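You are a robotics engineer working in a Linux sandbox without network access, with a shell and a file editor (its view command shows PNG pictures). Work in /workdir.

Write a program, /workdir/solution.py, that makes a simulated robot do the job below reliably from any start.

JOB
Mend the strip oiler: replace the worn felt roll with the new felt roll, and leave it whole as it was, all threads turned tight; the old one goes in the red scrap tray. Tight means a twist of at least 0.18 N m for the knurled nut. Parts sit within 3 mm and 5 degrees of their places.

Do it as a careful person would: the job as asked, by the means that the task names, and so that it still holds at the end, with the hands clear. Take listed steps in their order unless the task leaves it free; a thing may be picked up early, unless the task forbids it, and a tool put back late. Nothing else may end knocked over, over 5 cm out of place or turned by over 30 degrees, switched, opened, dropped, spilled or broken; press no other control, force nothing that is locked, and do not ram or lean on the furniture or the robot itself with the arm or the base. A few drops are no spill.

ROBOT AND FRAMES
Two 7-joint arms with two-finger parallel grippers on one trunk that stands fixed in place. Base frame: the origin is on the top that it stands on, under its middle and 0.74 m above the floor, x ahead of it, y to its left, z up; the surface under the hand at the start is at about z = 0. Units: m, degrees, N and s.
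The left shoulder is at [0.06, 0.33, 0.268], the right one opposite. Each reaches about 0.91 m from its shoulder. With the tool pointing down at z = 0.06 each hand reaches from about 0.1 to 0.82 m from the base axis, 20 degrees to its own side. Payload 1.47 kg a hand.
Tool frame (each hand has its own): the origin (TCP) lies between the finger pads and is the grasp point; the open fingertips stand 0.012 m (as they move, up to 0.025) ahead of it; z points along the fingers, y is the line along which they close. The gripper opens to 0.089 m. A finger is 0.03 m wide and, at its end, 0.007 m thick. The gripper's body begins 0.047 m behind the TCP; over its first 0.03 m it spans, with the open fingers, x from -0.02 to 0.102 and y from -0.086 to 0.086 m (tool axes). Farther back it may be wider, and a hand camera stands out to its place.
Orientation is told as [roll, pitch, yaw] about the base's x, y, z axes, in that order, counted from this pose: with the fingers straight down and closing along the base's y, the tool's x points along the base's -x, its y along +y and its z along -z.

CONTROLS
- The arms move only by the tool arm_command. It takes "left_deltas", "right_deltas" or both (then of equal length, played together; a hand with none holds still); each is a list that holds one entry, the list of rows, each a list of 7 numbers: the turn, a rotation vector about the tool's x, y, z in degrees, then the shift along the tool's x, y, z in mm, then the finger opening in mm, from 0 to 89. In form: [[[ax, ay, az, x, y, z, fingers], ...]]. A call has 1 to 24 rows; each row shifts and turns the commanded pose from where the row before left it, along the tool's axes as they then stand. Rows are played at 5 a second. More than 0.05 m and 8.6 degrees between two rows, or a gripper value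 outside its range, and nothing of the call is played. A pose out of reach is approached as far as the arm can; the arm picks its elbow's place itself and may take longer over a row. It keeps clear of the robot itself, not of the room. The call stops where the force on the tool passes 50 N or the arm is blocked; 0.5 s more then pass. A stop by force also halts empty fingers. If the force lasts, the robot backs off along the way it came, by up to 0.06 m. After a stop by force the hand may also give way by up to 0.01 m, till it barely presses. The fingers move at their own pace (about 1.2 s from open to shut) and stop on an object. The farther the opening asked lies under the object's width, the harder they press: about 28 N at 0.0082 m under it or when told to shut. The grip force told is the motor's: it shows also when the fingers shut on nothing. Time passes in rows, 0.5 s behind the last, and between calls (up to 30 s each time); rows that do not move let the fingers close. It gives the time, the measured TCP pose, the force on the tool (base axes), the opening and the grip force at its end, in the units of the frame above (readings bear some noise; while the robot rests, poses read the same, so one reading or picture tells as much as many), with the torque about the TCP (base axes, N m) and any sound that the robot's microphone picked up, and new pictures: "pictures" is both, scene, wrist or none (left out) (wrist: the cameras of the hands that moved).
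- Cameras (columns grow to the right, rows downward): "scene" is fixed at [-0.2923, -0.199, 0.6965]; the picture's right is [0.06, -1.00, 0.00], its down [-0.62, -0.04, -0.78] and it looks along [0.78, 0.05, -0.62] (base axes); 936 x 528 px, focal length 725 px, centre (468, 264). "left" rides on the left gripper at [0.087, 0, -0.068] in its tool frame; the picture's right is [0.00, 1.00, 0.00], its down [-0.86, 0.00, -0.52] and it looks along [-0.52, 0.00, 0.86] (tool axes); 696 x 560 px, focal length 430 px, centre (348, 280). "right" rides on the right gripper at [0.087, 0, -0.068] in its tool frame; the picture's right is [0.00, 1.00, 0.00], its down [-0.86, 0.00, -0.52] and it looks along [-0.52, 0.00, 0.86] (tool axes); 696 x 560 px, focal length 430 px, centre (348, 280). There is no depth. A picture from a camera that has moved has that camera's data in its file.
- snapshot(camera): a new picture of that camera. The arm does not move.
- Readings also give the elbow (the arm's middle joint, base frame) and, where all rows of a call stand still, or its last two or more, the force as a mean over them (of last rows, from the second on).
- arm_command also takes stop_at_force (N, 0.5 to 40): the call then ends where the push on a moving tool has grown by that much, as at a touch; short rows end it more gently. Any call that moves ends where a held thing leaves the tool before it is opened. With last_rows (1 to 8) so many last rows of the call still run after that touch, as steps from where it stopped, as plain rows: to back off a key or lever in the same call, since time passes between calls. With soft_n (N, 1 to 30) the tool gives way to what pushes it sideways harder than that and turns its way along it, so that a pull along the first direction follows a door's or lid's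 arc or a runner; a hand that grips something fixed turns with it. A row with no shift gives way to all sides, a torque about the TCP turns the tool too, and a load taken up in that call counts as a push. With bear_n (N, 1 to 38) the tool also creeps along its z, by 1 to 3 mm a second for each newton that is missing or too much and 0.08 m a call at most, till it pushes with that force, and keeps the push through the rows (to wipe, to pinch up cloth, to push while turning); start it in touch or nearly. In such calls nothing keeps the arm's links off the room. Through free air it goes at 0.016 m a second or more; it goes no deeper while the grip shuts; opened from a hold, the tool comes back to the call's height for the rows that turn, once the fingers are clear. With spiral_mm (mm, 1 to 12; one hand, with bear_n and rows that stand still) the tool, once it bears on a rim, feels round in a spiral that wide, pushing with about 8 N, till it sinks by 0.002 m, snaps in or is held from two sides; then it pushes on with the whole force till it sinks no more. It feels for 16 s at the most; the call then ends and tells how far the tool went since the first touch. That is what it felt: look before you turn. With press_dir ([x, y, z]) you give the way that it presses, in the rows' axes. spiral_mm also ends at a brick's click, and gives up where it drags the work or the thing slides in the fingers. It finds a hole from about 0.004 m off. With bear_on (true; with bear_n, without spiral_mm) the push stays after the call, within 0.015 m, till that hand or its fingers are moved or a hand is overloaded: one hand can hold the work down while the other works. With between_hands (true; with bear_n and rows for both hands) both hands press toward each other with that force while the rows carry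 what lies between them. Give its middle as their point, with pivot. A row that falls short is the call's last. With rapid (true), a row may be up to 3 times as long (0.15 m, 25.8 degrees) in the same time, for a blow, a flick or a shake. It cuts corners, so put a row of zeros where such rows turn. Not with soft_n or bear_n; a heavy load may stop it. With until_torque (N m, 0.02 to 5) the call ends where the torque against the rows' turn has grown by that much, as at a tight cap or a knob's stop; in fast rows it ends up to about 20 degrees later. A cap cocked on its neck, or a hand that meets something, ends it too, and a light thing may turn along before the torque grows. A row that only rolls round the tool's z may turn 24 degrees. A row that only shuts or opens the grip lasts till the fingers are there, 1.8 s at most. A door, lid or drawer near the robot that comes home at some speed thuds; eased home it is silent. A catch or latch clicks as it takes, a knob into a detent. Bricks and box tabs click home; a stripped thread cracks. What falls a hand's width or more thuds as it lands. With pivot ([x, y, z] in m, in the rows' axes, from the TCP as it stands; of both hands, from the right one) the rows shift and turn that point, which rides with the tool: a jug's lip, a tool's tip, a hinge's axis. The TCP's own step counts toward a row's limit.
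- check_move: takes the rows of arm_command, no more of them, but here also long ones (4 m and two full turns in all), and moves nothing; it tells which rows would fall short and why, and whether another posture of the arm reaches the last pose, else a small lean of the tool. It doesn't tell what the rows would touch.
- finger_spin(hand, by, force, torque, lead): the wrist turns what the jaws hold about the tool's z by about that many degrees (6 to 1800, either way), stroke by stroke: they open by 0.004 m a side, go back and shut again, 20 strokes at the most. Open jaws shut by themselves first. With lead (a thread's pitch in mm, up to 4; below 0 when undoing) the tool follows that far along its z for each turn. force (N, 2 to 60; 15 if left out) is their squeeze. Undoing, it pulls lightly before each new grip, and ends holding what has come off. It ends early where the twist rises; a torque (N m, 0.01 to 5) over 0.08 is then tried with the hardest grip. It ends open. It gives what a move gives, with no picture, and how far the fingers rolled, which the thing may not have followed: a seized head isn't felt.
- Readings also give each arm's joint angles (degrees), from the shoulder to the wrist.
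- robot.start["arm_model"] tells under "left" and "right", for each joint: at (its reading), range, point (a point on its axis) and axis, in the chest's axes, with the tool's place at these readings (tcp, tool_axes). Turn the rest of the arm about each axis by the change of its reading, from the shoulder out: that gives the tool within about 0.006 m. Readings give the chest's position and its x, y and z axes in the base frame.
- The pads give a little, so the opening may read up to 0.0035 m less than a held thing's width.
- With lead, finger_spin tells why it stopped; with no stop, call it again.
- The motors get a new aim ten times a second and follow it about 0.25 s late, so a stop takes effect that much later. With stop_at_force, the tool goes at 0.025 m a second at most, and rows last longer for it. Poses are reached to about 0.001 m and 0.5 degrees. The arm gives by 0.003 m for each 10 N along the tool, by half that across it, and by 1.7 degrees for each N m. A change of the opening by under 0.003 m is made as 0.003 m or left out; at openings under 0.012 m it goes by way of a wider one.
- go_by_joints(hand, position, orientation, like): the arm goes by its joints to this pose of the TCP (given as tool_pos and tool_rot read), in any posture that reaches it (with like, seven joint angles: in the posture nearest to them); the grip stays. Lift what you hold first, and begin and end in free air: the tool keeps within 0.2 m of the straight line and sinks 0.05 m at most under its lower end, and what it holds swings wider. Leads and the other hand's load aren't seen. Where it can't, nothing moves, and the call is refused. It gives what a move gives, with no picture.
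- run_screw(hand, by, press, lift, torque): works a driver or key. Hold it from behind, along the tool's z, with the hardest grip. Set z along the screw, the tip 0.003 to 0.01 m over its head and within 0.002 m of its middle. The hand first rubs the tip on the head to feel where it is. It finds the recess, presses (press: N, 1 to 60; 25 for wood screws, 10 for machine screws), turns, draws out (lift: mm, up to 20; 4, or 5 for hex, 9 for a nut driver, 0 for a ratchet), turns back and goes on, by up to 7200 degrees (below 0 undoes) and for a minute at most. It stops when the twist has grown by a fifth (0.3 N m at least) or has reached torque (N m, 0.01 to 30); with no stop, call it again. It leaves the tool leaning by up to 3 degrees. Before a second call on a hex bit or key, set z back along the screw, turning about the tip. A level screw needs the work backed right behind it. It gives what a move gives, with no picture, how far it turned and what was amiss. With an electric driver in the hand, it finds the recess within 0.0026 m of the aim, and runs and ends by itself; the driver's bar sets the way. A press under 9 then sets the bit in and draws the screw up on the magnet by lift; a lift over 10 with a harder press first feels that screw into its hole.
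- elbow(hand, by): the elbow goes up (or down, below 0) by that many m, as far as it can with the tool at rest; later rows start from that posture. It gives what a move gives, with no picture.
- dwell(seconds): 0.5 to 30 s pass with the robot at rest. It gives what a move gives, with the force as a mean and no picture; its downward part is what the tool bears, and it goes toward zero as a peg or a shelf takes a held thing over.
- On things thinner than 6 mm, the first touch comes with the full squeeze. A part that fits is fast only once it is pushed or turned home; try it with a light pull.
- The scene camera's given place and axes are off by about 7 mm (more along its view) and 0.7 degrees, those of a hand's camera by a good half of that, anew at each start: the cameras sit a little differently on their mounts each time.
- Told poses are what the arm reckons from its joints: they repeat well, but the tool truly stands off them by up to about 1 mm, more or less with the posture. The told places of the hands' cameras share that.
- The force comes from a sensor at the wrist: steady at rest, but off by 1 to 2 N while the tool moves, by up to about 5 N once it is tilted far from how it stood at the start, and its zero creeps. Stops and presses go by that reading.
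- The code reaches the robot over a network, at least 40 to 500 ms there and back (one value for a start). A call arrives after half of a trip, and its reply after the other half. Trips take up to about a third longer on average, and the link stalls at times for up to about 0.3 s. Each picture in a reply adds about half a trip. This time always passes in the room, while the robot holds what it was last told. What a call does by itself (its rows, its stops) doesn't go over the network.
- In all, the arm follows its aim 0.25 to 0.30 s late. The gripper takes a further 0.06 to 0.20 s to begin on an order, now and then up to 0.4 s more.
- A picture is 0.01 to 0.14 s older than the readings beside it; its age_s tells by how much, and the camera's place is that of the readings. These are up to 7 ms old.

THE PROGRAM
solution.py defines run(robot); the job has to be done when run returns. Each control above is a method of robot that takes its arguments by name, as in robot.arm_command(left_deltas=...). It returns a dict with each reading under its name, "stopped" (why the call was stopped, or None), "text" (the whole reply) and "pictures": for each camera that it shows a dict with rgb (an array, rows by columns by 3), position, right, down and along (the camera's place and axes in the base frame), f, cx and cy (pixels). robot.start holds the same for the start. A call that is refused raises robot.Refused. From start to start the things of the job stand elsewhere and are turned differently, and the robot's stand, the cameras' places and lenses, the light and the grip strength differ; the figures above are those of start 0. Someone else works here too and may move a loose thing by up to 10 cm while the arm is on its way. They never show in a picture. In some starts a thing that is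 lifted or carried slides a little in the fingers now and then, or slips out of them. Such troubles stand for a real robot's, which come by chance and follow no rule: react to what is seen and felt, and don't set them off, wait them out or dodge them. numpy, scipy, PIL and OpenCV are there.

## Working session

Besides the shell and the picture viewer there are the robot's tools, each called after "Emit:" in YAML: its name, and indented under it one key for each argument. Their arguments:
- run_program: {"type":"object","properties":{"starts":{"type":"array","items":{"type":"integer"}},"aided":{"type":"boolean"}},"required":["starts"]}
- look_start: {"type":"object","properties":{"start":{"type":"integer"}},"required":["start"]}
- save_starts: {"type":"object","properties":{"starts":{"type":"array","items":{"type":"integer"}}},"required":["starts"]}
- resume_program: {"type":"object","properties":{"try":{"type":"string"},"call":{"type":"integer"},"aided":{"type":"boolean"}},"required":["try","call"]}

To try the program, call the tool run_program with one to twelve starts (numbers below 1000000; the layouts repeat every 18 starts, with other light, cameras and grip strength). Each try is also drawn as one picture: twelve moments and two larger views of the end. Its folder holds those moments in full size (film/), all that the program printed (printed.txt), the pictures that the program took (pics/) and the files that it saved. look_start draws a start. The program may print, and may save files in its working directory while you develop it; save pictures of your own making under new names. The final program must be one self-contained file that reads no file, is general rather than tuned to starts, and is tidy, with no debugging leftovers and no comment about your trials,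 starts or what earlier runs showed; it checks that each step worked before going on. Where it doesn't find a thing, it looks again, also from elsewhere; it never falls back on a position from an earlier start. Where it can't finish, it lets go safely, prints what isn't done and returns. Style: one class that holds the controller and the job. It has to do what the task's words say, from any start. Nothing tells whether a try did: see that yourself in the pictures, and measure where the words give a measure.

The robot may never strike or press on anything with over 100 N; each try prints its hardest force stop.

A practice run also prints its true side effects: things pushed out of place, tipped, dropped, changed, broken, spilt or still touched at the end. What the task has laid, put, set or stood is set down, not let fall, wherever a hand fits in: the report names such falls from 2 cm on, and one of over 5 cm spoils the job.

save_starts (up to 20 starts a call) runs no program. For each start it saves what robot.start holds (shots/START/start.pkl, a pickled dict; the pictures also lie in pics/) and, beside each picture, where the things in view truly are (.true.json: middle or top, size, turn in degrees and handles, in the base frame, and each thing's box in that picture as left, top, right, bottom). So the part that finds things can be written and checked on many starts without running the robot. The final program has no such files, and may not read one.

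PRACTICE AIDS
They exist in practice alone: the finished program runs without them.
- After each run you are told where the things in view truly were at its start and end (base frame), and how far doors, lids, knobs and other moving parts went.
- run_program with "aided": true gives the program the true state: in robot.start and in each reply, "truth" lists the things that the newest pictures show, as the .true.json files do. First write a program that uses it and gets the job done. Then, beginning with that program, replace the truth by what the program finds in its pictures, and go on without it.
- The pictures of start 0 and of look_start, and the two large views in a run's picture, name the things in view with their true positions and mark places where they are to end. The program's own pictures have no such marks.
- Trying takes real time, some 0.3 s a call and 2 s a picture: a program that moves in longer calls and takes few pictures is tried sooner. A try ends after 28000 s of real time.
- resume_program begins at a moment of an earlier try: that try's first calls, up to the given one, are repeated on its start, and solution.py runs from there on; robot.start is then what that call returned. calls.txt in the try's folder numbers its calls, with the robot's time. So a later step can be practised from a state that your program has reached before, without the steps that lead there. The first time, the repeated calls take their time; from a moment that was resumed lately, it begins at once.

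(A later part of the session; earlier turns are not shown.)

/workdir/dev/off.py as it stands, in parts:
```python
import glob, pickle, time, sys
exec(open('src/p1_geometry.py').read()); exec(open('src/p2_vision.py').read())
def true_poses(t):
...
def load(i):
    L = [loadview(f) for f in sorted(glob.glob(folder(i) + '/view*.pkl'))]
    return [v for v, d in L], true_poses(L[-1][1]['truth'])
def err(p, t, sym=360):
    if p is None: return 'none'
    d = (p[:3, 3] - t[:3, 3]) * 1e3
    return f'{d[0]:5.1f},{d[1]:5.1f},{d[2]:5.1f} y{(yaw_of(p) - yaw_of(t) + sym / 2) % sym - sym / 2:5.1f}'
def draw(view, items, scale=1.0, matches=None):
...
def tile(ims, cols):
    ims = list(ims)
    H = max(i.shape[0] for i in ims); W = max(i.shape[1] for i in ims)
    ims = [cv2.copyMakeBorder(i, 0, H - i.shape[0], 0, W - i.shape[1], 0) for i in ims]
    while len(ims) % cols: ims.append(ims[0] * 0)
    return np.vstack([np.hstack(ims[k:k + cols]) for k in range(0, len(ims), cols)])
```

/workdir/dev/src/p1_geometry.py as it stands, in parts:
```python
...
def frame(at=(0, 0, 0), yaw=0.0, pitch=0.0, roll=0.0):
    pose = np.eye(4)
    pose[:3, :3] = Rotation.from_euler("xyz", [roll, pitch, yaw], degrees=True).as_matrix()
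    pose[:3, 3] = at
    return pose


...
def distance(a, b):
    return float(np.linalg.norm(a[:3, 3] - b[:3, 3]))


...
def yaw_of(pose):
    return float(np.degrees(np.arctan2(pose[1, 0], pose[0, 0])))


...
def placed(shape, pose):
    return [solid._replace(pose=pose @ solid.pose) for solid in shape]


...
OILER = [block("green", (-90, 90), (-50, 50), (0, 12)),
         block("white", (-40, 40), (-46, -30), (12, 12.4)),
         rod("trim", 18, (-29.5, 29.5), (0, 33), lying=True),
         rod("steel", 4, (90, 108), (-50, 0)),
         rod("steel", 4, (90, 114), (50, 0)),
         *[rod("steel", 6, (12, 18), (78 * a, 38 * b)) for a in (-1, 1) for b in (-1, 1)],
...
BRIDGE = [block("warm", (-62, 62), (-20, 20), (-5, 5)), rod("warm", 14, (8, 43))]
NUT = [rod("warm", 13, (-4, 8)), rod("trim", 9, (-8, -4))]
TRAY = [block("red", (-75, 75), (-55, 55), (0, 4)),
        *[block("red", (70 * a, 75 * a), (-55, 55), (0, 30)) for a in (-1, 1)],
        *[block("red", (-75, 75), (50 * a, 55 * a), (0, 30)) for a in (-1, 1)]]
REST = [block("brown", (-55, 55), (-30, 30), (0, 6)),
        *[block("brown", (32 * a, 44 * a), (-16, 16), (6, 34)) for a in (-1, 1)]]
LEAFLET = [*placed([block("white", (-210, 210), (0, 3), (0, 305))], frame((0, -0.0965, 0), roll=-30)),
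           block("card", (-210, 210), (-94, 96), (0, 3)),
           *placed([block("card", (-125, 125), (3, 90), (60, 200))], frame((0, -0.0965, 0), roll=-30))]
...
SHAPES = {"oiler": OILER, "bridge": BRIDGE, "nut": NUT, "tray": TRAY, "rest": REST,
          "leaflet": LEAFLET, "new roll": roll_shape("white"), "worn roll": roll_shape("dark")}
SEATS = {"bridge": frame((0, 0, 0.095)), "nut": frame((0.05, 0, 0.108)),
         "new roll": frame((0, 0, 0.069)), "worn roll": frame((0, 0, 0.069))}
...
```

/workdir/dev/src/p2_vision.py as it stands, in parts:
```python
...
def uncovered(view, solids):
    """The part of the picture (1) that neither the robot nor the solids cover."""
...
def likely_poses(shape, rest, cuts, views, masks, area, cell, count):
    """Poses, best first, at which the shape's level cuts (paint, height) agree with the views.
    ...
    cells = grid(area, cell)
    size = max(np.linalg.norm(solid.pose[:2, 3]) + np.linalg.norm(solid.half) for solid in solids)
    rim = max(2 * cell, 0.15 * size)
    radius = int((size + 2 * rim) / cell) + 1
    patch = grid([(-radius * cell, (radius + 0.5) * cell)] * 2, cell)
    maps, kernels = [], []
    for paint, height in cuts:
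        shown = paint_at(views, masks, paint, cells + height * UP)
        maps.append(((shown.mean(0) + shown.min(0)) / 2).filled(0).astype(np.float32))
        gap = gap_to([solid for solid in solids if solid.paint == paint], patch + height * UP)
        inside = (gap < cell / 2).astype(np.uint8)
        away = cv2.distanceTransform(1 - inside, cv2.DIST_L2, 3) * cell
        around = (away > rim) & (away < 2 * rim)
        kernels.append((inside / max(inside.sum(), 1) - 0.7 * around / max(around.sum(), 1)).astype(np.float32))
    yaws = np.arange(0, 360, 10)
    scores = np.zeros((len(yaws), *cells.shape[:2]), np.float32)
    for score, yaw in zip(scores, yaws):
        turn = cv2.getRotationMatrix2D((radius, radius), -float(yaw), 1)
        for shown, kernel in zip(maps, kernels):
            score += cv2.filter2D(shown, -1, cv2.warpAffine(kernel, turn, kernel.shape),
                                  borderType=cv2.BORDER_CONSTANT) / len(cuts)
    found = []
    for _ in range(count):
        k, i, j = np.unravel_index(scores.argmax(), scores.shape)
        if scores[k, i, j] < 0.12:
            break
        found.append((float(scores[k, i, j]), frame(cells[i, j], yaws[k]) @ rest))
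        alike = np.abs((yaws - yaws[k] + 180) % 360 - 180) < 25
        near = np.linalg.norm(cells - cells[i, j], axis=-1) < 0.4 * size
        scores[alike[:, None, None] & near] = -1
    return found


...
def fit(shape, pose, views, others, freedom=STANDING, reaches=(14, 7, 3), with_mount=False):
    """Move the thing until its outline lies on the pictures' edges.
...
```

View /workdir/view/a.png

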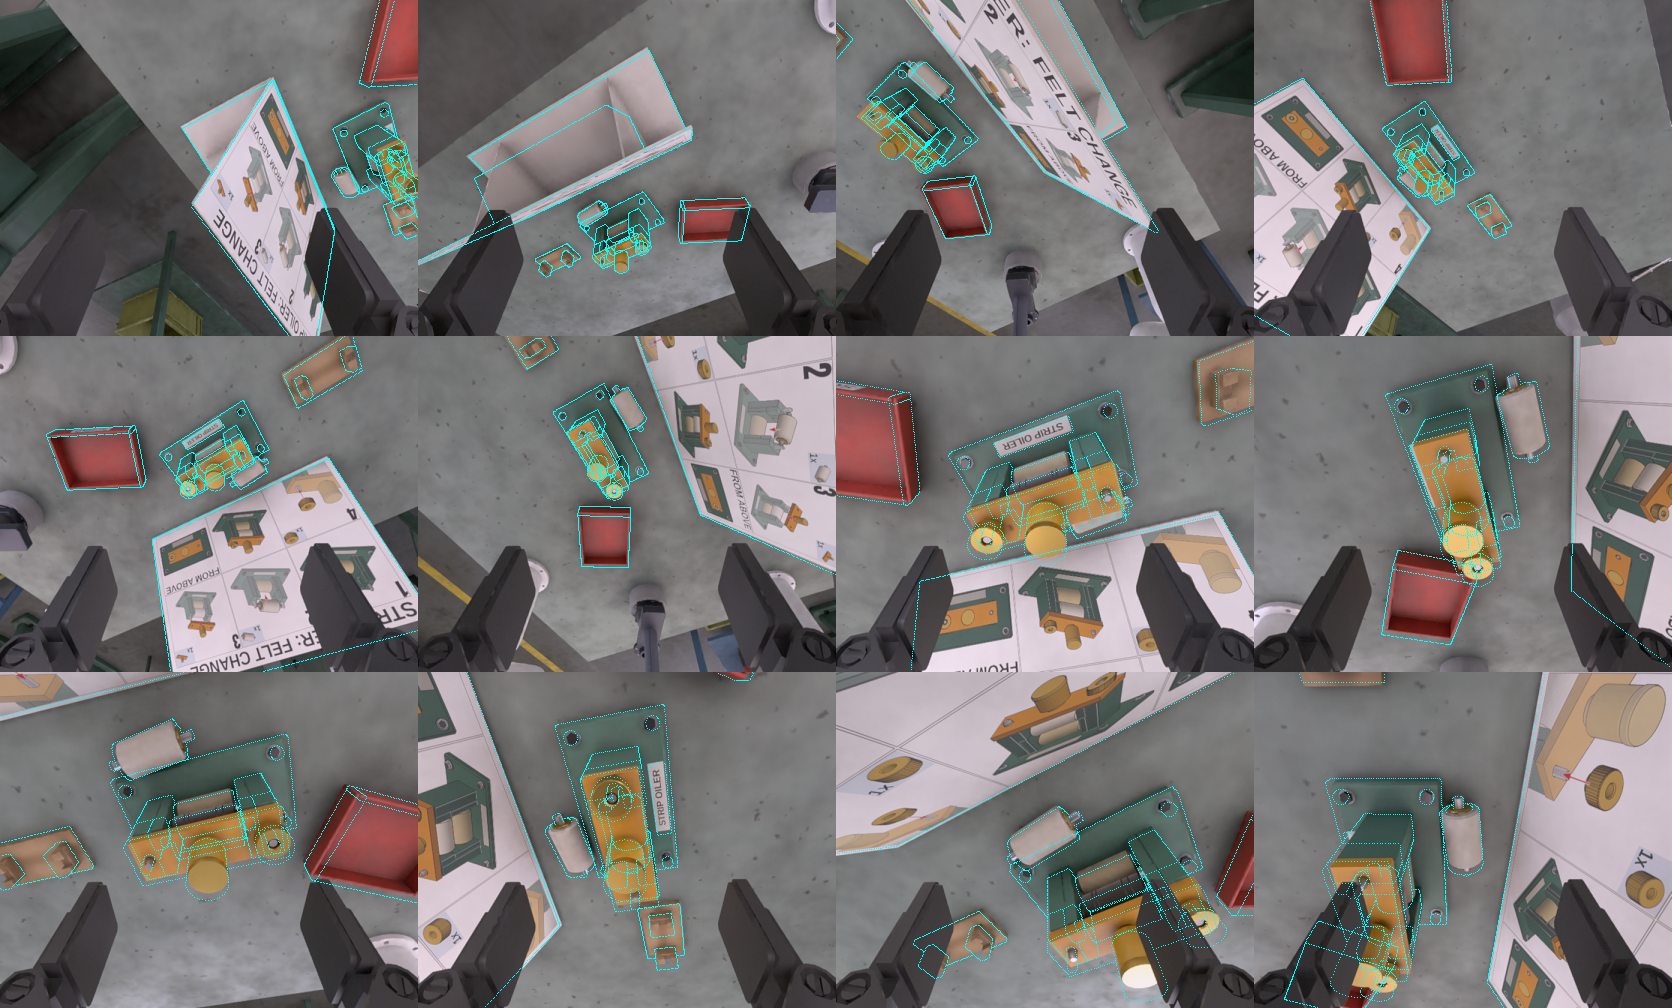

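```bash
cd /workdir/dev; cat > t8.py <<'E'
exec(open('off.py').read())
AREA=((0.0,0.85),(-0.65,0.6))
WHOLE=OILER+placed(BRIDGE,SEATS['bridge'])+placed(NUT,SEATS['nut'])
SPEC={'leaflet':(LEAFLET,frame(),[('white',z) for z in (.02,.13,.24)],.01),
 'oiler':(WHOLE,frame(),[('warm',.098),('green',.01),('green',.07)],.005),
 'tray':(TRAY,frame(),[('red',.003),('red',.02)],.006),
 'rest':(REST,frame(),[('brown',.004)],.005),
 'new roll':(SHAPES['new roll'],frame((0,0,.018)),[('white',.022)],.004)}
for i in map(int,sys.argv[1:]):
    V,T=load(i); W=V[:6]; known=[]
    print('start',i)
    for name,(shape,rest,cuts,cell) in SPEC.items():
        t0=time.time()
        masks=[uncovered(v,known) for v in W]
        C=likely_poses(shape,rest,cuts,W,masks,AREA,cell,3)
        t1=time.time()
        R=[fit(shape,p,W,known,reaches=(24,12,6)) for s,p in C]
        sym=360 if name in('leaflet','oiler') else 180
        print(f'  {name:9} {t1-t0:.1f}s {time.time()-t1:.1f}s',' | '.join(f'{s:.2f} {r.support:.2f} n{r.count} {err(r.pose,T[name],sym)}' for (s,p),r in zip(C,R)))
        if R:
            b=max(R,key=lambda r:r.support)
            if b.pose is not None: known+=placed(shape,b.pose)
E
export OMP_NUM_THREADS=1; (python t8.py 0 1 2 3 4 > o1.txt &  python t8.py 5 6 7 8 9 > o2.txt; wait); cat o1.txt o2.txt
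```

```text
start 0
  leaflet   0.3s 0.6s 0.46 0.66 n973  -3.5,  0.2,  0.0 y -0.2 | 0.35 0.41 n876  65.1,-68.8,  0.0 y -0.2 | 0.34 0.33 n893 -99.2, 97.0,  0.0 y -0.4
  oiler     0.5s 0.4s 0.39 0.17 n128 448.8,432.7,  0.0 y147.3 | 0.39 0.14 n154 448.8,432.7,  0.0 y-32.7 | 0.38 0.12 n125 451.4,478.4,  0.0 y-102.7
  tray      0.2s 0.6s 0.77 0.75 n365  -2.8, -0.0,  0.0 y -0.6 | 0.76 0.74 n365  -2.8, -0.1,  0.0 y -0.5 | 0.59 0.40 n381 -30.9,  2.2,  0.0 y 89.3
  rest      0.2s 0.3s 0.72 0.82 n179  -1.4, -0.6,  0.0 y -0.8 | 0.72 0.82 n179  -1.4, -0.6,  0.0 y -0.8 | 0.63 0.83 n181  -1.4, -0.6,  0.0 y -0.7
  new roll  0.2s 0.3s 0.80 0.67 n185  -2.0,  0.4,  0.0 y  2.3 | 0.80 0.67 n185  -2.0,  0.4,  0.0 y  2.3 | 0.73 0.00 n0 none
start 1
  leaflet   0.2s 0.4s 0.42 0.81 n834  -0.3,  2.4,  0.0 y  0.5 | 0.29 0.15 n601  21.4,-25.5,  0.0 y-158.9 | 0.28 0.16 n774   3.6, -0.2,  0.0 y178.5
  oiler     0.5s 0.5s 0.49 0.31 n94 408.7,-490.3,  0.0 y-89.6 | 0.49 0.24 n115 383.3,-503.7,  0.0 y 79.6 | 0.44 0.31 n94 409.0,-491.3,  0.0 y-89.8
  tray      0.3s 0.9s 0.74 0.75 n378   0.8, -0.5,  0.0 y  1.1 | 0.73 0.74 n379   0.8, -0.5,  0.0 y  1.2 | 0.58 0.73 n384   0.9, -0.6,  0.0 y  1.2
  rest      0.3s 0.6s 0.81 0.79 n182  -3.6,  3.4,  0.0 y  1.5 | 0.81 0.79 n182  -3.6,  3.4,  0.0 y  1.5 | 0.68 0.79 n183  -3.8,  3.2,  0.0 y  1.3
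  new roll  0.3s 0.4s 0.61 0.63 n188   1.9,  3.8,  0.0 y -0.0 | 0.61 0.63 n188   1.9,  3.8,  0.0 y -0.0 | 0.55 0.64 n191   1.9,  3.9,  0.0 y -0.2
start 2
  leaflet   0.3s 0.6s 0.46 0.63 n667  -4.0, -0.2,  0.0 y  0.4 | 0.37 0.30 n775 -112.6,-22.1,  0.0 y -0.3 | 0.37 0.10 n561  -7.6, 52.7,  0.0 y177.5
  oiler     0.5s 0.8s 0.36 0.13 n233 -201.9,-549.3, -0.0 y-89.9 | 0.36 0.18 n191 -210.4,-564.1, -0.0 y103.1 | 0.34 0.49 n792   1.9,  4.3, -0.0 y-179.9
  tray      0.3s 1.0s 0.70 0.67 n511   0.3,  3.2,  0.0 y -0.5 | 0.69 0.68 n506   0.2,  3.2,  0.0 y -0.5 | 0.57 0.33 n512  14.7, 25.6,  0.0 y 89.4
  rest      0.2s 0.4s 0.78 0.74 n119  -3.0, -2.7,  0.0 y  0.7 | 0.78 0.74 n119  -3.0, -2.7,  0.0 y  0.7 | 0.66 0.69 n120   0.3, -1.8,  0.0 y  0.4
  new roll  0.3s 0.5s 0.78 0.73 n161  -2.8,  0.0,  0.0 y -0.8 | 0.78 0.73 n161  -2.8,  0.0, -0.0 y -0.8 | 0.71 0.73 n161  -2.8,  0.0,  0.0 y -0.6
start 3
  leaflet   0.2s 0.3s 0.41 0.11 n453  45.8, 11.8,  0.0 y-25.2 | 0.39 0.17 n229   7.3,-27.6,  0.0 y-179.9 | 0.37 0.20 n184 144.1,-55.7,  0.0 y-35.0
  oiler     0.4s 0.5s 0.35 0.13 n167 -359.8,-415.3,  0.0 y-153.5 | 0.35 0.11 n207 -360.0,-415.2,  0.0 y 26.4 | 0.33 0.53 n794  -1.2, -1.9,  0.0 y-179.7
  tray      0.2s 0.7s 0.67 0.55 n509   2.5, -3.3,  0.0 y -0.0 | 0.66 0.55 n512   2.5, -3.3,  0.0 y  0.2 | 0.57 0.19 n509   7.0, 25.8,  0.0 y-90.0
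  rest      0.2s 0.3s 0.76 0.75 n131   3.4,  1.5,  0.0 y -0.7 | 0.76 0.75 n131   3.4,  1.5,  0.0 y -0.7 | 0.69 0.73 n133   3.6,  1.5,  0.0 y -0.9
  new roll  0.2s 0.3s 0.71 0.57 n174  -0.3, -2.0, -0.0 y -0.6 | 0.71 0.57 n174  -0.3, -2.0, -0.0 y -0.6 | 0.68 0.26 n31 104.3,-290.6,  0.0 y 77.7
start 4
  leaflet   0.2s 0.5s 0.47 0.71 n1030   0.6, -3.6,  0.0 y  0.1 | 0.34 0.10 n868 -32.7,-10.1,  0.0 y179.4 | 0.33 0.44 n1083 -64.6, 76.9,  0.0 y -0.2
  oiler     0.5s 0.7s 0.40 0.10 n155 473.6,451.7,  0.0 y171.3 | 0.40 0.07 n203 473.6,451.7,  0.0 y -8.7 | 0.35 0.00 n0 none
  tray      0.3s 0.7s 0.61 0.60 n272  -4.5, -0.1,  0.0 y  0.4 | 0.59 0.61 n275  -4.5, -0.1,  0.0 y  0.4 | 0.51 0.26 n236  -4.7,-30.1,  0.0 y 89.6
  rest      0.2s 0.4s 0.51 0.70 n184  -4.4,  0.2,  0.0 y -0.2 | 0.51 0.70 n184  -4.4,  0.2,  0.0 y -0.2 | 0.41 0.70 n190  -3.8, -0.5,  0.0 y -0.0
  new roll  0.2s 0.3s 0.76 0.75 n180  -2.6, -0.3,  0.0 y -0.3 | 0.76 0.75 n180  -2.6, -0.3,  0.0 y -0.3 | 0.75 0.00 n0 none
start 5
  leaflet   0.2s 0.4s 0.53 0.51 n902   2.5, -2.2,  0.0 y  1.5 | 0.41 0.32 n787  86.7,-73.2,  0.0 y  0.8 | 0.36 0.26 n1009 -75.3, 67.9,  0.0 y -0.8
  oiler     0.5s 0.6s 0.37 0.07 n100 397.7,658.2, -0.0 y 23.7 | 0.37 0.09 n99 382.6,569.2, -0.0 y-179.1 | 0.37 0.11 n73 375.7,621.2, -0.0 y 90.5
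  tray      0.4s 0.6s 0.73 0.66 n203   0.5, -4.7,  0.0 y  0.8 | 0.72 0.65 n204   0.4, -4.7,  0.0 y  0.8 | 0.57 0.19 n196   6.3, -3.7,  0.0 y 62.4
  rest      0.3s 0.6s 0.61 0.64 n239   0.9, -2.3,  0.0 y  0.4 | 0.61 0.64 n239   0.9, -2.3,  0.0 y  0.4 | 0.50 0.66 n239   1.0, -2.4,  0.0 y  0.8
  new roll  0.2s 0.4s 0.82 0.74 n180   0.3,  0.5,  0.0 y  0.1 | 0.82 0.74 n180   0.3,  0.5,  0.0 y  0.1 | 0.75 0.73 n180   0.2,  0.2,  0.0 y  0.2
start 6
  leaflet   0.3s 0.7s 0.43 0.45 n945   1.9, -3.7,  0.0 y  1.0 | 0.33 0.16 n589  65.8, 54.2,  0.0 y177.8 | 0.32 0.32 n823  68.8,-71.0,  0.0 y  1.8
  oiler     0.5s 0.4s 0.38 0.12 n117 479.2,498.8,  0.0 y 53.9 | 0.38 0.06 n98 454.3,495.7,  0.0 y-129.6 | 0.38 0.14 n176 481.1,256.0,  0.0 y-89.6
  tray      0.2s 0.5s 0.69 0.47 n341   1.4,  5.0,  0.0 y -1.2 | 0.68 0.48 n342   1.5,  5.0,  0.0 y -1.1 | 0.57 0.46 n338   1.5,  4.9,  0.0 y -1.2
  rest      0.2s 0.4s 0.70 0.63 n204   4.0,  0.2,  0.0 y -1.7 | 0.70 0.63 n204   4.0,  0.2,  0.0 y -1.7 | 0.61 0.65 n210   3.8,  0.2,  0.0 y -2.3
  new roll  0.2s 0.4s 0.67 0.33 n146  -0.6, -2.0, -0.0 y  0.8 | 0.67 0.33 n146  -0.6, -2.0, -0.0 y  0.8 | 0.63 0.34 n146  -0.9, -1.9,  0.0 y  1.0
start 7
  leaflet   0.2s 0.3s 0.46 0.50 n798   0.2, -0.2,  0.0 y -0.1 | 0.34 0.32 n640  88.2,-56.6,  0.0 y  0.3 | 0.30 0.09 n511  46.6, 12.6,  0.0 y163.8
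  oiler     0.3s 0.5s 0.40 0.12 n144 232.6,498.7,  0.0 y138.2 | 0.40 0.10 n171 232.6,498.7,  0.0 y-41.8 | 0.39 0.11 n126 262.7,532.1,  0.0 y -1.7
  tray      0.2s 0.5s 0.76 0.54 n243  -6.0,  2.6,  0.0 y -0.6 | 0.75 0.55 n242  -6.1,  2.6,  0.0 y -0.7 | 0.63 0.50 n242  -7.1,  2.4,  0.0 y -1.2
  rest      0.2s 0.6s 0.66 0.55 n259  -3.0,  4.8,  0.0 y  0.7 | 0.66 0.55 n259  -3.0,  4.8,  0.0 y  0.7 | 0.58 0.52 n260  -1.1,  3.7,  0.0 y  0.4
  new roll  0.3s 0.4s 0.68 0.39 n191   3.4,  2.2, -0.0 y -2.6 | 0.68 0.39 n191   3.4,  2.2, -0.0 y -2.6 | 0.62 0.42 n191  -0.4,  6.2,  0.0 y  0.3
start 8
  leaflet   0.3s 0.6s 0.44 0.77 n786  -3.1,  1.2,  0.0 y  0.8 | 0.38 0.09 n689 -34.5,-43.5,  0.0 y174.7 | 0.34 0.35 n950 -98.5, 97.2,  0.0 y  0.7
  oiler     0.5s 1.0s 0.37 0.71 n800  -1.4,  0.1,  0.0 y-179.9 | 0.37 0.86 n761  -1.7,  0.2,  0.0 y  0.2 | 0.37 0.14 n73 331.6,557.9,  0.0 y 72.5
  tray      0.3s 0.7s 0.78 0.82 n297   0.1,  1.0,  0.0 y  0.8 | 0.78 0.81 n297   0.1,  1.0,  0.0 y  0.8 | 0.60 0.81 n296   0.0,  0.8,  0.0 y  0.7
  rest      0.2s 0.4s 0.48 0.77 n188  -2.6, -1.8,  0.0 y -0.8 | 0.48 0.77 n188  -2.6, -1.8,  0.0 y -0.8 | 0.40 0.74 n188  -2.8, -1.3,  0.0 y -0.9
  new roll  0.3s 0.4s 0.81 0.71 n154  -4.3, -1.0, -5.0 y -2.5 | 0.81 0.71 n154  -4.3, -1.0, -5.0 y -2.5 | 0.73 0.71 n154  -4.3, -0.9, -5.0 y -1.6
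start 9
  leaflet   0.2s 0.4s 0.49 0.40 n810   7.5, -0.3,  0.0 y -1.0 | 0.36 0.07 n796 -34.9, 28.6,  0.0 y-178.2 | 0.33 0.20 n907 -73.6,-60.4,  0.0 y -1.4
  oiler     0.3s 0.4s 0.54 0.20 n104 491.9,-349.5,  0.0 y-155.3 | 0.54 0.17 n119 483.2,-347.9,  0.0 y 39.4 | 0.43 0.32 n108 486.1,-348.3,  0.0 y-179.9
  tray      0.3s 0.8s 0.61 0.37 n287  11.7, -6.9,  0.0 y  2.3 | 0.60 0.35 n282  11.7, -6.5,  0.0 y  2.7 | 0.53 0.37 n284  11.6, -6.9,  0.0 y  2.4
  rest      0.3s 0.6s 0.62 0.53 n304   8.2, -0.8,  0.0 y -0.4 | 0.62 0.53 n304   8.2, -0.8,  0.0 y -0.4 | 0.54 0.52 n304   8.2, -0.9,  0.0 y -0.3
  new roll  0.3s 0.6s 0.51 0.38 n180   0.5,  7.1,  0.0 y  0.5 | 0.51 0.38 n180   0.5,  7.1,  0.0 y  0.5 | 0.48 0.38 n180   0.3,  7.3,  0.0 y  0.1
```

```bash
cd /workdir/dev; cat > t7.py <<'E'
exec(open('off.py').read())
i=int(sys.argv[1]); paint=sys.argv[2]
V,T=load(i)
A=[draw(v,[(k,T[k],(255,255,0)) for k in T],.4) for v in V[:6]]
B=[cv2.cvtColor(cv2.resize((v.paints[p]*255).astype(np.uint8),None,fx=.4,fy=.4),cv2.COLOR_GRAY2BGR) for p in sys.argv[2:] for v in V[:6]]
cv2.imwrite('../view/a.png',tile(A+B,6))
E
python t7.py 3 white bench
```

```text
(no output)
```

View /workdir/view/a.png

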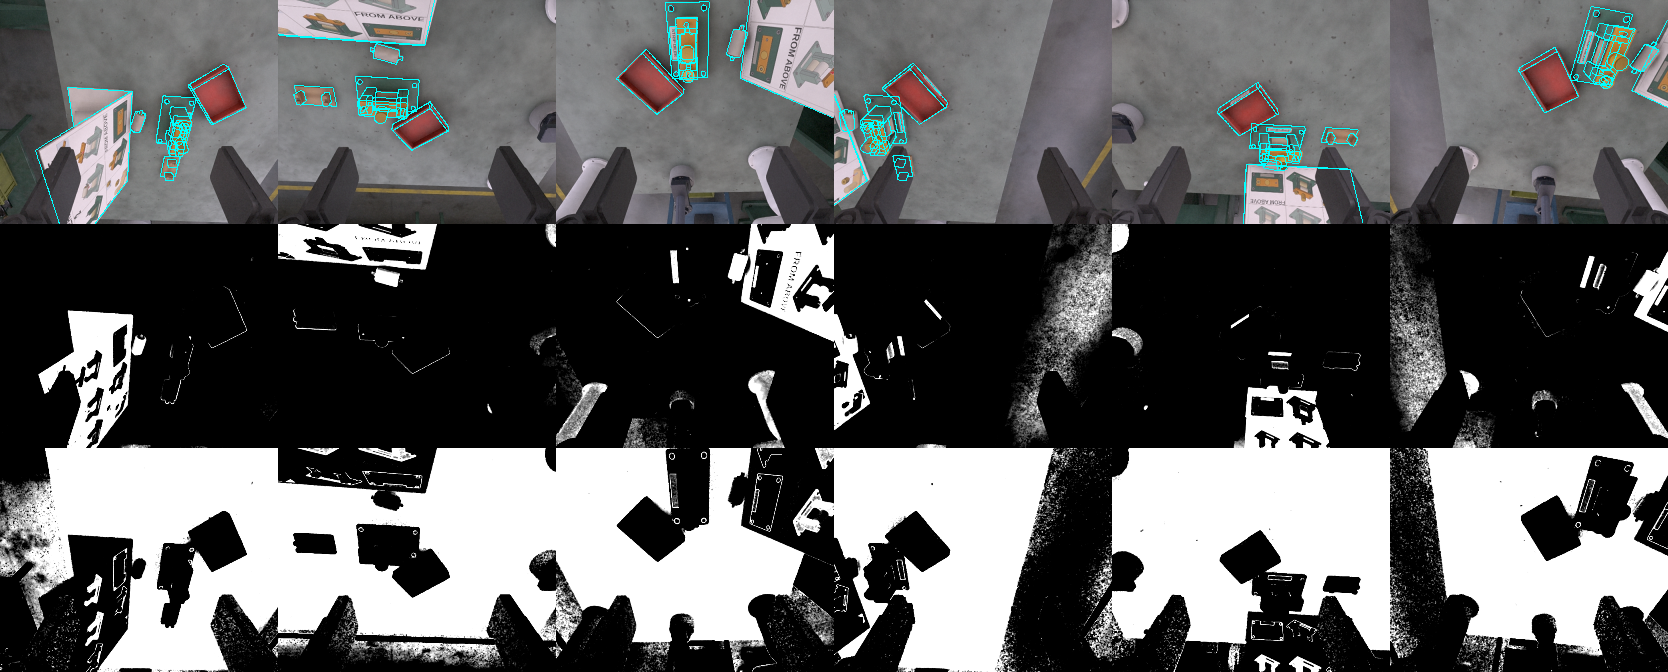

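```bash
cd /workdir/dev; python - <<'E'
s=open('src/p2_vision.py').read()
s=s.replace("""        maps.append(((shown.mean(0) + shown.min(0)) / 2).filled(0).astype(np.float32))
""","""        agreed = (shown.mean(0) + shown.min(0)) / 2 * (1 - 0.5 / np.maximum(shown.count(0), 1))
        maps.append(agreed.filled(0).astype(np.float32))
""")
s=s.replace("""    scores = np.zeros((len(yaws), *cells.shape[:2]), np.float32)
""","""    scores = np.ones((len(yaws), *cells.shape[:2]), np.float32)
""")
s=s.replace("""            score += cv2.filter2D(shown, -1, cv2.warpAffine(kernel, turn, kernel.shape),
                                  borderType=cv2.BORDER_CONSTANT) / len(cuts)
""","""            match = cv2.filter2D(shown, -1, cv2.warpAffine(kernel, turn, kernel.shape),
                                 borderType=cv2.BORDER_CONSTANT)
            score *= np.maximum(match, 0.01) ** (1 / len(cuts))
""")
s=s.replace("if scores[k, i, j] < 0.12:","if scores[k, i, j] < 0.08:")
open('src/p2_vision.py','w').write(s)
s=open('t8.py').read()
s=s.replace("AREA,cell,3)","AREA,cell,6 if name=='leaflet' else 4)").replace("reaches=(24,12,6)","reaches=(30,14,7)")
s=s.replace("""' | '.join(f'{s:.2f} {r.support:.2f} n{r.count} {err(r.pose,T[name],sym)}' for (s,p),r in zip(C,R)))""","""end=' ')
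        ok=[r.pose is not None and distance(r.pose,T[name])<.016 and abs((yaw_of(r.pose)-yaw_of(T[name])+sym/2)%sym-sym/2)<6 for r in R]
        for want in (True,False):
            L=[(r.support*r.count/(r.count+40),k) for k,r in enumerate(R) if ok[k]==want]
            if L:
                k=max(L)[1]; print(f'{want} #{k} {C[k][0]:.2f} {R[k].support:.2f} n{R[k].count} {err(R[k].pose,T[name],sym)}',end=' | ')
        print()""")
open('t8.py','w').write(s)
E
export OMP_NUM_THREADS=1; (python t8.py 0 1 2 3 4 5 6 7 8 > o1.txt &  python t8.py 9 10 11 12 13 14 15 16 17 > o2.txt; wait); cat o1.txt o2.txt | grep -v start | sort -s -k1,1
```

```text
  leaflet   0.2s 0.7s True #0 0.38 0.72 n973  -3.5,  0.2,  0.0 y -0.2 | False #1 0.30 0.45 n876  63.5,-67.0,  0.0 y -0.1 | 
  leaflet   0.2s 0.7s True #0 0.34 0.82 n834  -0.2,  2.4,  0.0 y  0.4 | False #5 0.21 0.48 n666  92.6, 54.8,  0.0 y  0.3 | 
  leaflet   0.2s 0.6s True #0 0.37 0.73 n667  -4.0, -0.2,  0.0 y  0.4 | False #2 0.23 0.41 n485 107.1, 22.9,  0.0 y -0.8 | 
  leaflet   0.2s 0.5s False #1 0.24 0.19 n260 146.4,-49.9,  0.0 y-27.6 | 
  leaflet   0.2s 0.7s True #0 0.41 0.77 n1030   0.6, -3.6,  0.0 y  0.1 | False #2 0.28 0.59 n842  67.2,-87.0,  0.0 y -0.3 | 
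  leaflet   0.2s 0.8s True #0 0.46 0.59 n902   2.5, -2.1,  0.0 y  1.5 | False #1 0.35 0.36 n800  76.0,-63.9,  0.0 y  0.9 | 
  leaflet   0.2s 0.7s True #0 0.36 0.49 n946   2.0, -3.7,  0.0 y  1.0 | False #1 0.27 0.36 n823  67.0,-69.3,  0.0 y  1.7 | 
  leaflet   0.2s 0.6s True #0 0.38 0.54 n798   0.3, -0.2,  0.0 y -0.1 | False #1 0.28 0.37 n643  88.3,-56.5,  0.0 y  0.3 | 
  leaflet   0.2s 0.6s True #0 0.37 0.80 n786  -3.1,  1.1,  0.0 y  0.8 | False #2 0.27 0.50 n567  63.3,-64.8,  0.0 y  1.3 | 
  leaflet   0.2s 0.7s True #0 0.39 0.44 n812   7.4, -0.2,  0.0 y -1.0 | False #2 0.25 0.34 n676  87.3, 61.2,  0.0 y -0.6 | 
  leaflet   0.2s 0.5s True #0 0.39 0.73 n659  -3.8, -0.6,  0.0 y -1.1 | False #3 0.23 0.43 n456 128.2, 27.2,  0.0 y -2.3 | 
  leaflet   0.2s 0.7s True #0 0.36 0.51 n971   9.5, -2.1,  0.0 y  1.2 | False #2 0.24 0.34 n775 -110.4, 70.2,  0.0 y -0.3 | 
  leaflet   0.2s 0.7s True #0 0.43 0.51 n944  -3.4, -0.7,  0.0 y -0.1 | False #1 0.32 0.31 n741  52.4,-87.1,  0.0 y -0.3 | 
  leaflet   0.2s 0.7s True #0 0.42 0.67 n959   1.5, -0.4,  0.0 y -0.1 | False #2 0.30 0.45 n825  72.4,-80.0,  0.0 y  0.1 | 
  leaflet   0.2s 0.7s True #0 0.40 0.65 n881   1.5,  2.5,  0.0 y  0.4 | False #2 0.29 0.43 n684  70.4,-87.8,  0.0 y  0.2 | 
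  leaflet   0.2s 0.5s True #0 0.39 0.69 n773  -3.8,  3.0,  0.0 y  0.3 | False #2 0.28 0.40 n604  97.8, 26.8,  0.0 y -0.4 | 
  leaflet   0.2s 0.7s True #0 0.40 0.51 n862  -1.0, -1.1,  0.0 y  1.4 | False #1 0.33 0.31 n690  74.0,-76.5,  0.0 y  0.7 | 
  leaflet   0.2s 0.6s True #0 0.38 0.73 n788  -0.3,  0.7,  0.0 y  0.0 | False #2 0.25 0.45 n571  78.7,-82.4,  0.0 y -0.2 | 
  new roll  0.2s 0.4s True #3 0.64 0.74 n185  -2.0,  0.5, -0.0 y  2.1 | 
  new roll  0.2s 0.4s True #3 0.50 0.72 n191   1.8,  3.8,  0.0 y -0.1 | 
  new roll  0.2s 0.4s True #1 0.70 0.84 n148  -2.8,  0.0, -0.0 y -0.7 | 
  new roll  0.2s 0.4s True #1 0.66 0.63 n174  -0.3, -2.0, -0.0 y -0.8 | 
  new roll  0.2s 0.4s True #3 0.63 0.77 n180  -2.7, -0.4,  0.0 y -0.6 | 
  new roll  0.2s 0.4s True #1 0.76 0.79 n180   0.3,  0.5,  0.0 y  0.0 | 
  new roll  0.2s 0.4s True #3 0.57 0.43 n143  -1.0, -1.8,  0.0 y  0.7 | 
  new roll  0.2s 0.4s True #1 0.62 0.44 n194   3.6,  2.1, -0.0 y -1.8 | 
  new roll  0.2s 0.4s True #3 0.64 0.73 n156  -4.1, -1.0, -5.0 y -2.7 | 
  new roll  0.2s 0.4s True #1 0.47 0.39 n180   0.4,  7.0,  0.0 y  0.2 | 
  new roll  0.2s 0.4s True #1 0.70 0.56 n156   0.2,  2.7,  0.0 y -0.8 | 
  new roll  0.2s 0.4s False #1 0.53 0.49 n166   3.1,  3.8, -0.0 y -8.2 | 
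  new roll  0.2s 0.4s True #3 0.48 0.66 n141   3.8, -1.5, -0.0 y -0.4 | 
  new roll  0.2s 0.4s True #1 0.71 0.62 n165   5.1, -0.6,  0.0 y -1.3 | False #3 0.64 0.64 n165   2.7, -1.2,  0.0 y -7.3 | 
  new roll  0.2s 0.4s True #1 0.50 0.72 n138  -1.6,  0.8,  0.0 y  0.2 | 
  new roll  0.2s 0.4s True #3 0.53 0.62 n90   0.7,  1.9,  0.0 y  0.6 | 
  new roll  0.2s 0.4s True #3 0.61 0.69 n154  -3.5,  2.7,  0.0 y  3.6 | 
  new roll  0.2s 0.4s True #3 0.68 0.90 n155   3.5,  0.3,  0.0 y  0.4 | 
  oiler     0.3s 0.9s True #0 0.20 0.81 n767  -0.9,  1.6,  0.0 y -1.0 | False #2 0.19 0.66 n831  -0.9,  1.4,  0.0 y178.8 | 
  oiler     0.3s 0.4s False #1 0.24 0.32 n94 409.1,-491.4,  0.0 y-89.9 | 
  oiler     0.3s 0.9s True #3 0.20 0.68 n771   1.8,  3.9, -0.0 y  0.3 | False #0 0.21 0.55 n792   1.7,  4.3, -0.0 y-179.8 | 
  oiler     0.3s 0.9s True #3 0.20 0.66 n798  -1.0, -1.8,  0.0 y  0.2 | False #1 0.20 0.58 n796  -1.1, -1.8,  0.0 y-179.8 | 
  oiler     0.3s 0.8s True #0 0.21 0.76 n706  -2.9, -1.6,  0.0 y  0.1 | False #1 0.21 0.61 n781  -2.4, -2.3,  0.0 y-179.9 | 
  oiler     0.3s 0.8s True #3 0.20 0.65 n727   4.0, -0.1, -0.0 y  0.8 | False #1 0.23 0.55 n776   4.1, -0.3, -0.0 y-179.3 | 
  oiler     0.3s 0.9s True #0 0.18 0.49 n789   3.1,  2.2,  0.0 y -3.3 | False #3 0.16 0.43 n826   2.8,  4.0,  0.0 y-177.7 | 
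  oiler     0.3s 0.9s True #1 0.23 0.56 n763   0.8,  1.6,  0.0 y  0.4 | False #0 0.23 0.48 n804   0.7,  1.3,  0.0 y-179.6 | 
  oiler     0.3s 1.1s True #3 0.20 0.89 n761  -1.6,  0.2,  0.0 y  0.2 | False #2 0.20 0.74 n799  -1.4,  0.1,  0.0 y-180.0 | 
  oiler     0.3s 0.4s False #2 0.21 0.33 n111 485.6,-349.1,  0.0 y179.9 | 
  oiler     0.3s 0.6s True #3 0.20 0.59 n747   0.2, -0.8,  0.0 y  2.8 | False #2 0.20 0.50 n752  -0.2, -0.5,  0.0 y-177.0 | 
  oiler     0.3s 0.8s True #0 0.19 0.45 n737   4.8,  7.2, -0.0 y -0.9 | False #1 0.19 0.42 n760   4.9,  7.1, -0.0 y179.1 | 
  oiler     0.3s 0.8s True #3 0.17 0.60 n727  -2.7,  0.1,  0.0 y  0.3 | False #0 0.20 0.49 n796  -2.1, -0.5,  0.0 y-180.0 | 
  oiler     0.3s 0.9s True #3 0.18 0.69 n770   0.9, -1.3,  0.0 y  0.0 | False #0 0.20 0.58 n825   1.8, -1.4,  0.0 y179.5 | 
  oiler     0.3s 0.6s True #2 0.18 0.78 n800   0.2,  0.5, -0.0 y  0.4 | False #3 0.18 0.64 n846   0.5,  0.5, -0.0 y-179.6 | 
  oiler     0.3s 0.9s True #2 0.22 0.61 n776  -1.1,  3.0,  0.0 y  0.8 | False #3 0.22 0.55 n792  -1.1,  2.8,  0.0 y-179.4 | 
  oiler     0.3s 1.0s True #3 0.19 0.65 n674  -1.0,  0.7, -0.0 y -0.3 | False #0 0.23 0.52 n707  -0.2,  0.0, -0.0 y179.6 | 
  oiler     0.3s 0.8s True #0 0.22 0.95 n739  -0.3, -0.6,  0.0 y -0.2 | False #1 0.22 0.77 n793  -0.1, -0.5,  0.0 y179.7 | 
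  rest      0.2s 0.4s True #3 0.55 0.86 n181  -1.4, -0.7,  0.0 y -0.5 | 
  rest      0.1s 0.4s True #3 0.60 0.84 n183  -3.8,  3.2,  0.0 y  1.2 | 
  rest      0.1s 0.3s True #1 0.63 0.76 n119  -2.9, -2.6,  0.0 y  0.8 | 
  rest      0.1s 0.3s True #1 0.64 0.79 n133   3.1,  1.5,  0.0 y -0.7 | 
  rest      0.2s 0.4s True #3 0.36 0.81 n190  -3.8, -0.3,  0.0 y -0.0 | 
  rest      0.2s 0.5s True #3 0.45 0.76 n240   1.0, -2.3,  0.0 y  0.7 | 
  rest      0.1s 0.5s True #3 0.54 0.68 n210   3.7,  0.3,  0.0 y -2.1 | 
  rest      0.1s 0.6s True #1 0.60 0.59 n259  -2.8,  4.8,  0.0 y  0.7 | 
  rest      0.1s 0.5s True #1 0.42 0.78 n188  -2.6, -1.8,  0.0 y -0.8 | 
  rest      0.1s 0.5s True #1 0.57 0.56 n304   8.2, -0.7,  0.0 y -0.3 | 
  rest      0.1s 0.3s True #3 0.60 0.84 n154  -1.4, -4.4,  0.0 y  1.4 | 
  rest      0.1s 0.4s True #3 0.41 0.54 n219   6.4,  2.9,  0.0 y  3.7 | 
  rest      0.1s 0.5s True #3 0.42 0.69 n225   1.2, -2.2,  0.0 y  0.1 | 
  rest      0.1s 0.4s True #1 0.68 0.81 n201   3.7, -4.1,  0.0 y  0.5 | 
  rest      0.2s 0.5s True #3 0.56 0.71 n255   1.5,  2.2,  0.0 y -0.3 | 
  rest      0.1s 0.3s True #3 0.53 0.75 n110   0.2, -4.8,  0.0 y  1.7 | 
  rest      0.1s 0.4s True #3 0.43 0.65 n224  -4.5,  3.4,  0.0 y  0.4 | 
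  rest      0.2s 0.5s True #3 0.55 0.92 n279  -1.0,  1.3,  0.0 y -0.8 | 
  tray      0.2s 0.6s True #0 0.67 0.77 n361  -2.7, -0.0,  0.0 y -0.5 | False #2 0.53 0.42 n379 -30.9,  2.2,  0.0 y 89.3 | 
  tray      0.2s 0.7s True #0 0.65 0.77 n381   0.6, -0.7,  0.0 y  1.0 | False #2 0.51 0.47 n405  17.5, 21.9,  0.0 y-89.0 | 
  tray      0.2s 0.7s True #1 0.62 0.77 n511   0.2,  3.1,  0.0 y -0.6 | False #2 0.53 0.36 n514  14.9, 25.6,  0.0 y 89.7 | 
  tray      0.2s 0.7s True #1 0.57 0.59 n507   2.4, -3.4,  0.0 y  0.2 | False #3 0.51 0.24 n479  31.7, -9.6,  0.0 y-89.6 | 
  tray      0.2s 0.5s True #0 0.62 0.70 n258  -4.5, -0.0,  0.0 y  0.3 | False #2 0.51 0.32 n253 -29.2, -3.4,  0.0 y-89.6 | 
  tray      0.2s 0.5s True #3 0.49 0.69 n203   0.3, -4.8,  0.0 y  0.4 | 
  tray      0.2s 0.6s True #0 0.57 0.50 n335   1.4,  4.9,  0.0 y -1.1 | False #3 0.49 0.27 n363  17.3, 25.6,  0.0 y 90.0 | 
  tray      0.2s 0.5s True #2 0.49 0.60 n240  -5.7,  2.4,  0.0 y -0.6 | 
  tray      0.2s 0.6s True #3 0.49 0.84 n295   0.0,  0.9,  0.0 y  0.8 | False #2 0.50 0.46 n309 -28.1,  6.2,  0.0 y-89.6 | 
  tray      0.2s 0.6s True #0 0.50 0.45 n289  11.6, -7.1,  0.0 y  2.3 | False #2 0.45 0.22 n275  21.8,-27.9,  0.0 y-87.5 | 
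  tray      0.2s 0.6s True #1 0.62 0.68 n446   0.6, -2.4,  0.0 y -0.6 | False #2 0.51 0.30 n429 -14.9, 17.0,  0.0 y 89.2 | 
  tray      0.2s 0.6s True #2 0.46 0.45 n328  -0.2,  1.8,  0.0 y -5.9 | False #3 0.45 0.45 n332  -0.5,  1.9,  0.0 y -6.1 | 
  tray      0.2s 0.5s True #1 0.59 0.50 n240   1.1,  1.6,  0.0 y  0.5 | False #2 0.51 0.30 n233 -22.2,-12.3,  0.0 y-89.0 | 
  tray      0.2s 0.6s True #0 0.65 0.80 n342   1.8, -0.5,  0.0 y -0.5 | False #2 0.53 0.40 n371 -24.7,  7.9,  0.0 y-89.9 | 
  tray      0.2s 0.6s True #1 0.60 0.80 n328   0.5,  1.3,  0.0 y  0.3 | False #2 0.52 0.34 n343 -25.9,  7.6,  0.0 y-89.8 | 
  tray      0.2s 0.6s True #1 0.58 0.70 n468   0.1, -0.1,  0.0 y  0.5 | False #2 0.52 0.33 n460  24.3, 14.0,  0.0 y-89.3 | 
  tray      0.2s 0.4s True #1 0.65 0.83 n196   1.6,  0.3,  0.0 y  0.1 | 
  tray      0.2s 0.5s True #3 0.49 0.87 n215  -1.4, -3.4,  0.0 y  0.2 | False #2 0.51 0.45 n183  12.5,-27.8,  0.0 y 88.9 | 
```

```bash
cd /workdir/dev; sed -i 's|(1 - 0.5 / np.maximum(shown.count(0), 1))|(1 - 0.6 / np.maximum(shown.count(0), 1))|' src/p2_vision.py; cat > t9.py <<'E'
exec(open('off.py').read())
AREA=((0.0,0.85),(-0.65,0.6))
WHOLE=OILER+placed(BRIDGE,SEATS['bridge'])+placed(NUT,SEATS['nut'])
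def rank(C,t,sym,d,a):
    ok=[k for k,(s,p) in enumerate(C) if distance(p,t)<d and abs((yaw_of(p)-yaw_of(t)+sym/2)%sym-sym/2)<a]
    bad=[s for k,(s,p) in enumerate(C) if distance(p,t)>.05 or (sym==360 and k not in ok)]
    return f'#{ok[0]} {C[ok[0]][0]:.2f}/{max(bad+[0]):.2f}' if ok else 'MISS        '
for i in map(int,sys.argv[1:]):
    V,T=load(i); W=V[:6]
    masks=[uncovered(v,[]) for v in W]; o=[]
    for zs in ((.01,.06,.12),(.01,.05,.1,.16),(.005,.1)):
        o.append(rank(likely_poses(LEAFLET,frame(),[('white',z) for z in zs],W,masks,AREA,.01,10),T['leaflet'],360,.04,12))
    masks=[uncovered(v,placed(LEAFLET,T['leaflet'])) for v in W]
    for cuts in ([('warm',.098),('green',.01)],[('warm',.098),('warm',.125),('green',.01)],[('warm',.098),('warm',.11),('green',.01),('green',.04)]):
        o.append(rank(likely_poses(WHOLE,frame(),cuts,W,masks,AREA,.005,10),T['oiler'],180,.02,15))
    print(f'{i:2}',' | '.join(o))
E
export OMP_NUM_THREADS=1; (python t9.py 0 1 2 3 4 5 6 7 8 > o1.txt &  python t9.py 9 10 11 12 13 14 15 16 17 > o2.txt; wait); cat o1.txt o2.txt
```

```text
 0 #1 0.32/0.37 | #0 0.34/0.30 | #0 0.41/0.39 | #0 0.36/0.00 | #0 0.41/0.00 | #0 0.34/0.00
 1 #1 0.30/0.35 | #0 0.29/0.28 | #0 0.43/0.34 | #0 0.40/0.00 | #0 0.46/0.00 | #0 0.35/0.19
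 2 MISS         | MISS         | #0 0.46/0.40 | #0 0.38/0.00 | #0 0.44/0.00 | #0 0.35/0.00
 3 #0 0.33/0.29 | #0 0.31/0.28 | #0 0.39/0.33 | #0 0.39/0.00 | #0 0.44/0.00 | #0 0.33/0.00
 4 #1 0.35/0.41 | MISS         | #0 0.50/0.42 | #0 0.34/0.00 | #0 0.37/0.00 | #0 0.31/0.00
 5 #1 0.36/0.39 | #0 0.32/0.31 | #0 0.50/0.42 | #0 0.40/0.00 | #0 0.43/0.00 | #0 0.34/0.00
 6 #1 0.35/0.35 | #0 0.33/0.27 | #0 0.48/0.44 | #0 0.34/0.00 | #0 0.37/0.00 | #0 0.29/0.00
 7 #1 0.28/0.34 | MISS         | #0 0.39/0.32 | #0 0.40/0.00 | #0 0.45/0.00 | #0 0.37/0.00
 8 #3 0.31/0.46 | #1 0.30/0.34 | #1 0.42/0.50 | #0 0.42/0.00 | #0 0.47/0.00 | #0 0.36/0.00
 9 #1 0.33/0.38 | #1 0.28/0.34 | #0 0.43/0.42 | #0 0.34/0.00 | #0 0.40/0.00 | #0 0.29/0.21
10 #4 0.29/0.42 | MISS         | #1 0.41/0.44 | #0 0.38/0.00 | #0 0.41/0.00 | #0 0.33/0.00
11 MISS         | MISS         | #2 0.31/0.41 | #0 0.33/0.00 | #0 0.38/0.00 | MISS        
12 #2 0.37/0.50 | #0 0.36/0.29 | #1 0.51/0.57 | #0 0.34/0.00 | #0 0.39/0.00 | #0 0.31/0.00
13 #0 0.39/0.36 | #0 0.36/0.27 | #0 0.54/0.46 | #0 0.39/0.00 | #0 0.44/0.00 | #0 0.34/0.00
14 #1 0.31/0.39 | #0 0.31/0.28 | #1 0.43/0.44 | #0 0.38/0.00 | #0 0.44/0.00 | #0 0.32/0.00
15 #0 0.32/0.31 | #0 0.32/0.30 | #0 0.45/0.34 | #0 0.39/0.00 | #0 0.45/0.00 | #0 0.35/0.00
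16 MISS         | MISS         | MISS         | #0 0.37/0.00 | #0 0.43/0.00 | #0 0.35/0.00
17 #1 0.31/0.41 | #1 0.28/0.33 | #0 0.44/0.43 | #0 0.41/0.00 | #0 0.48/0.00 | #0 0.35/0.00
```

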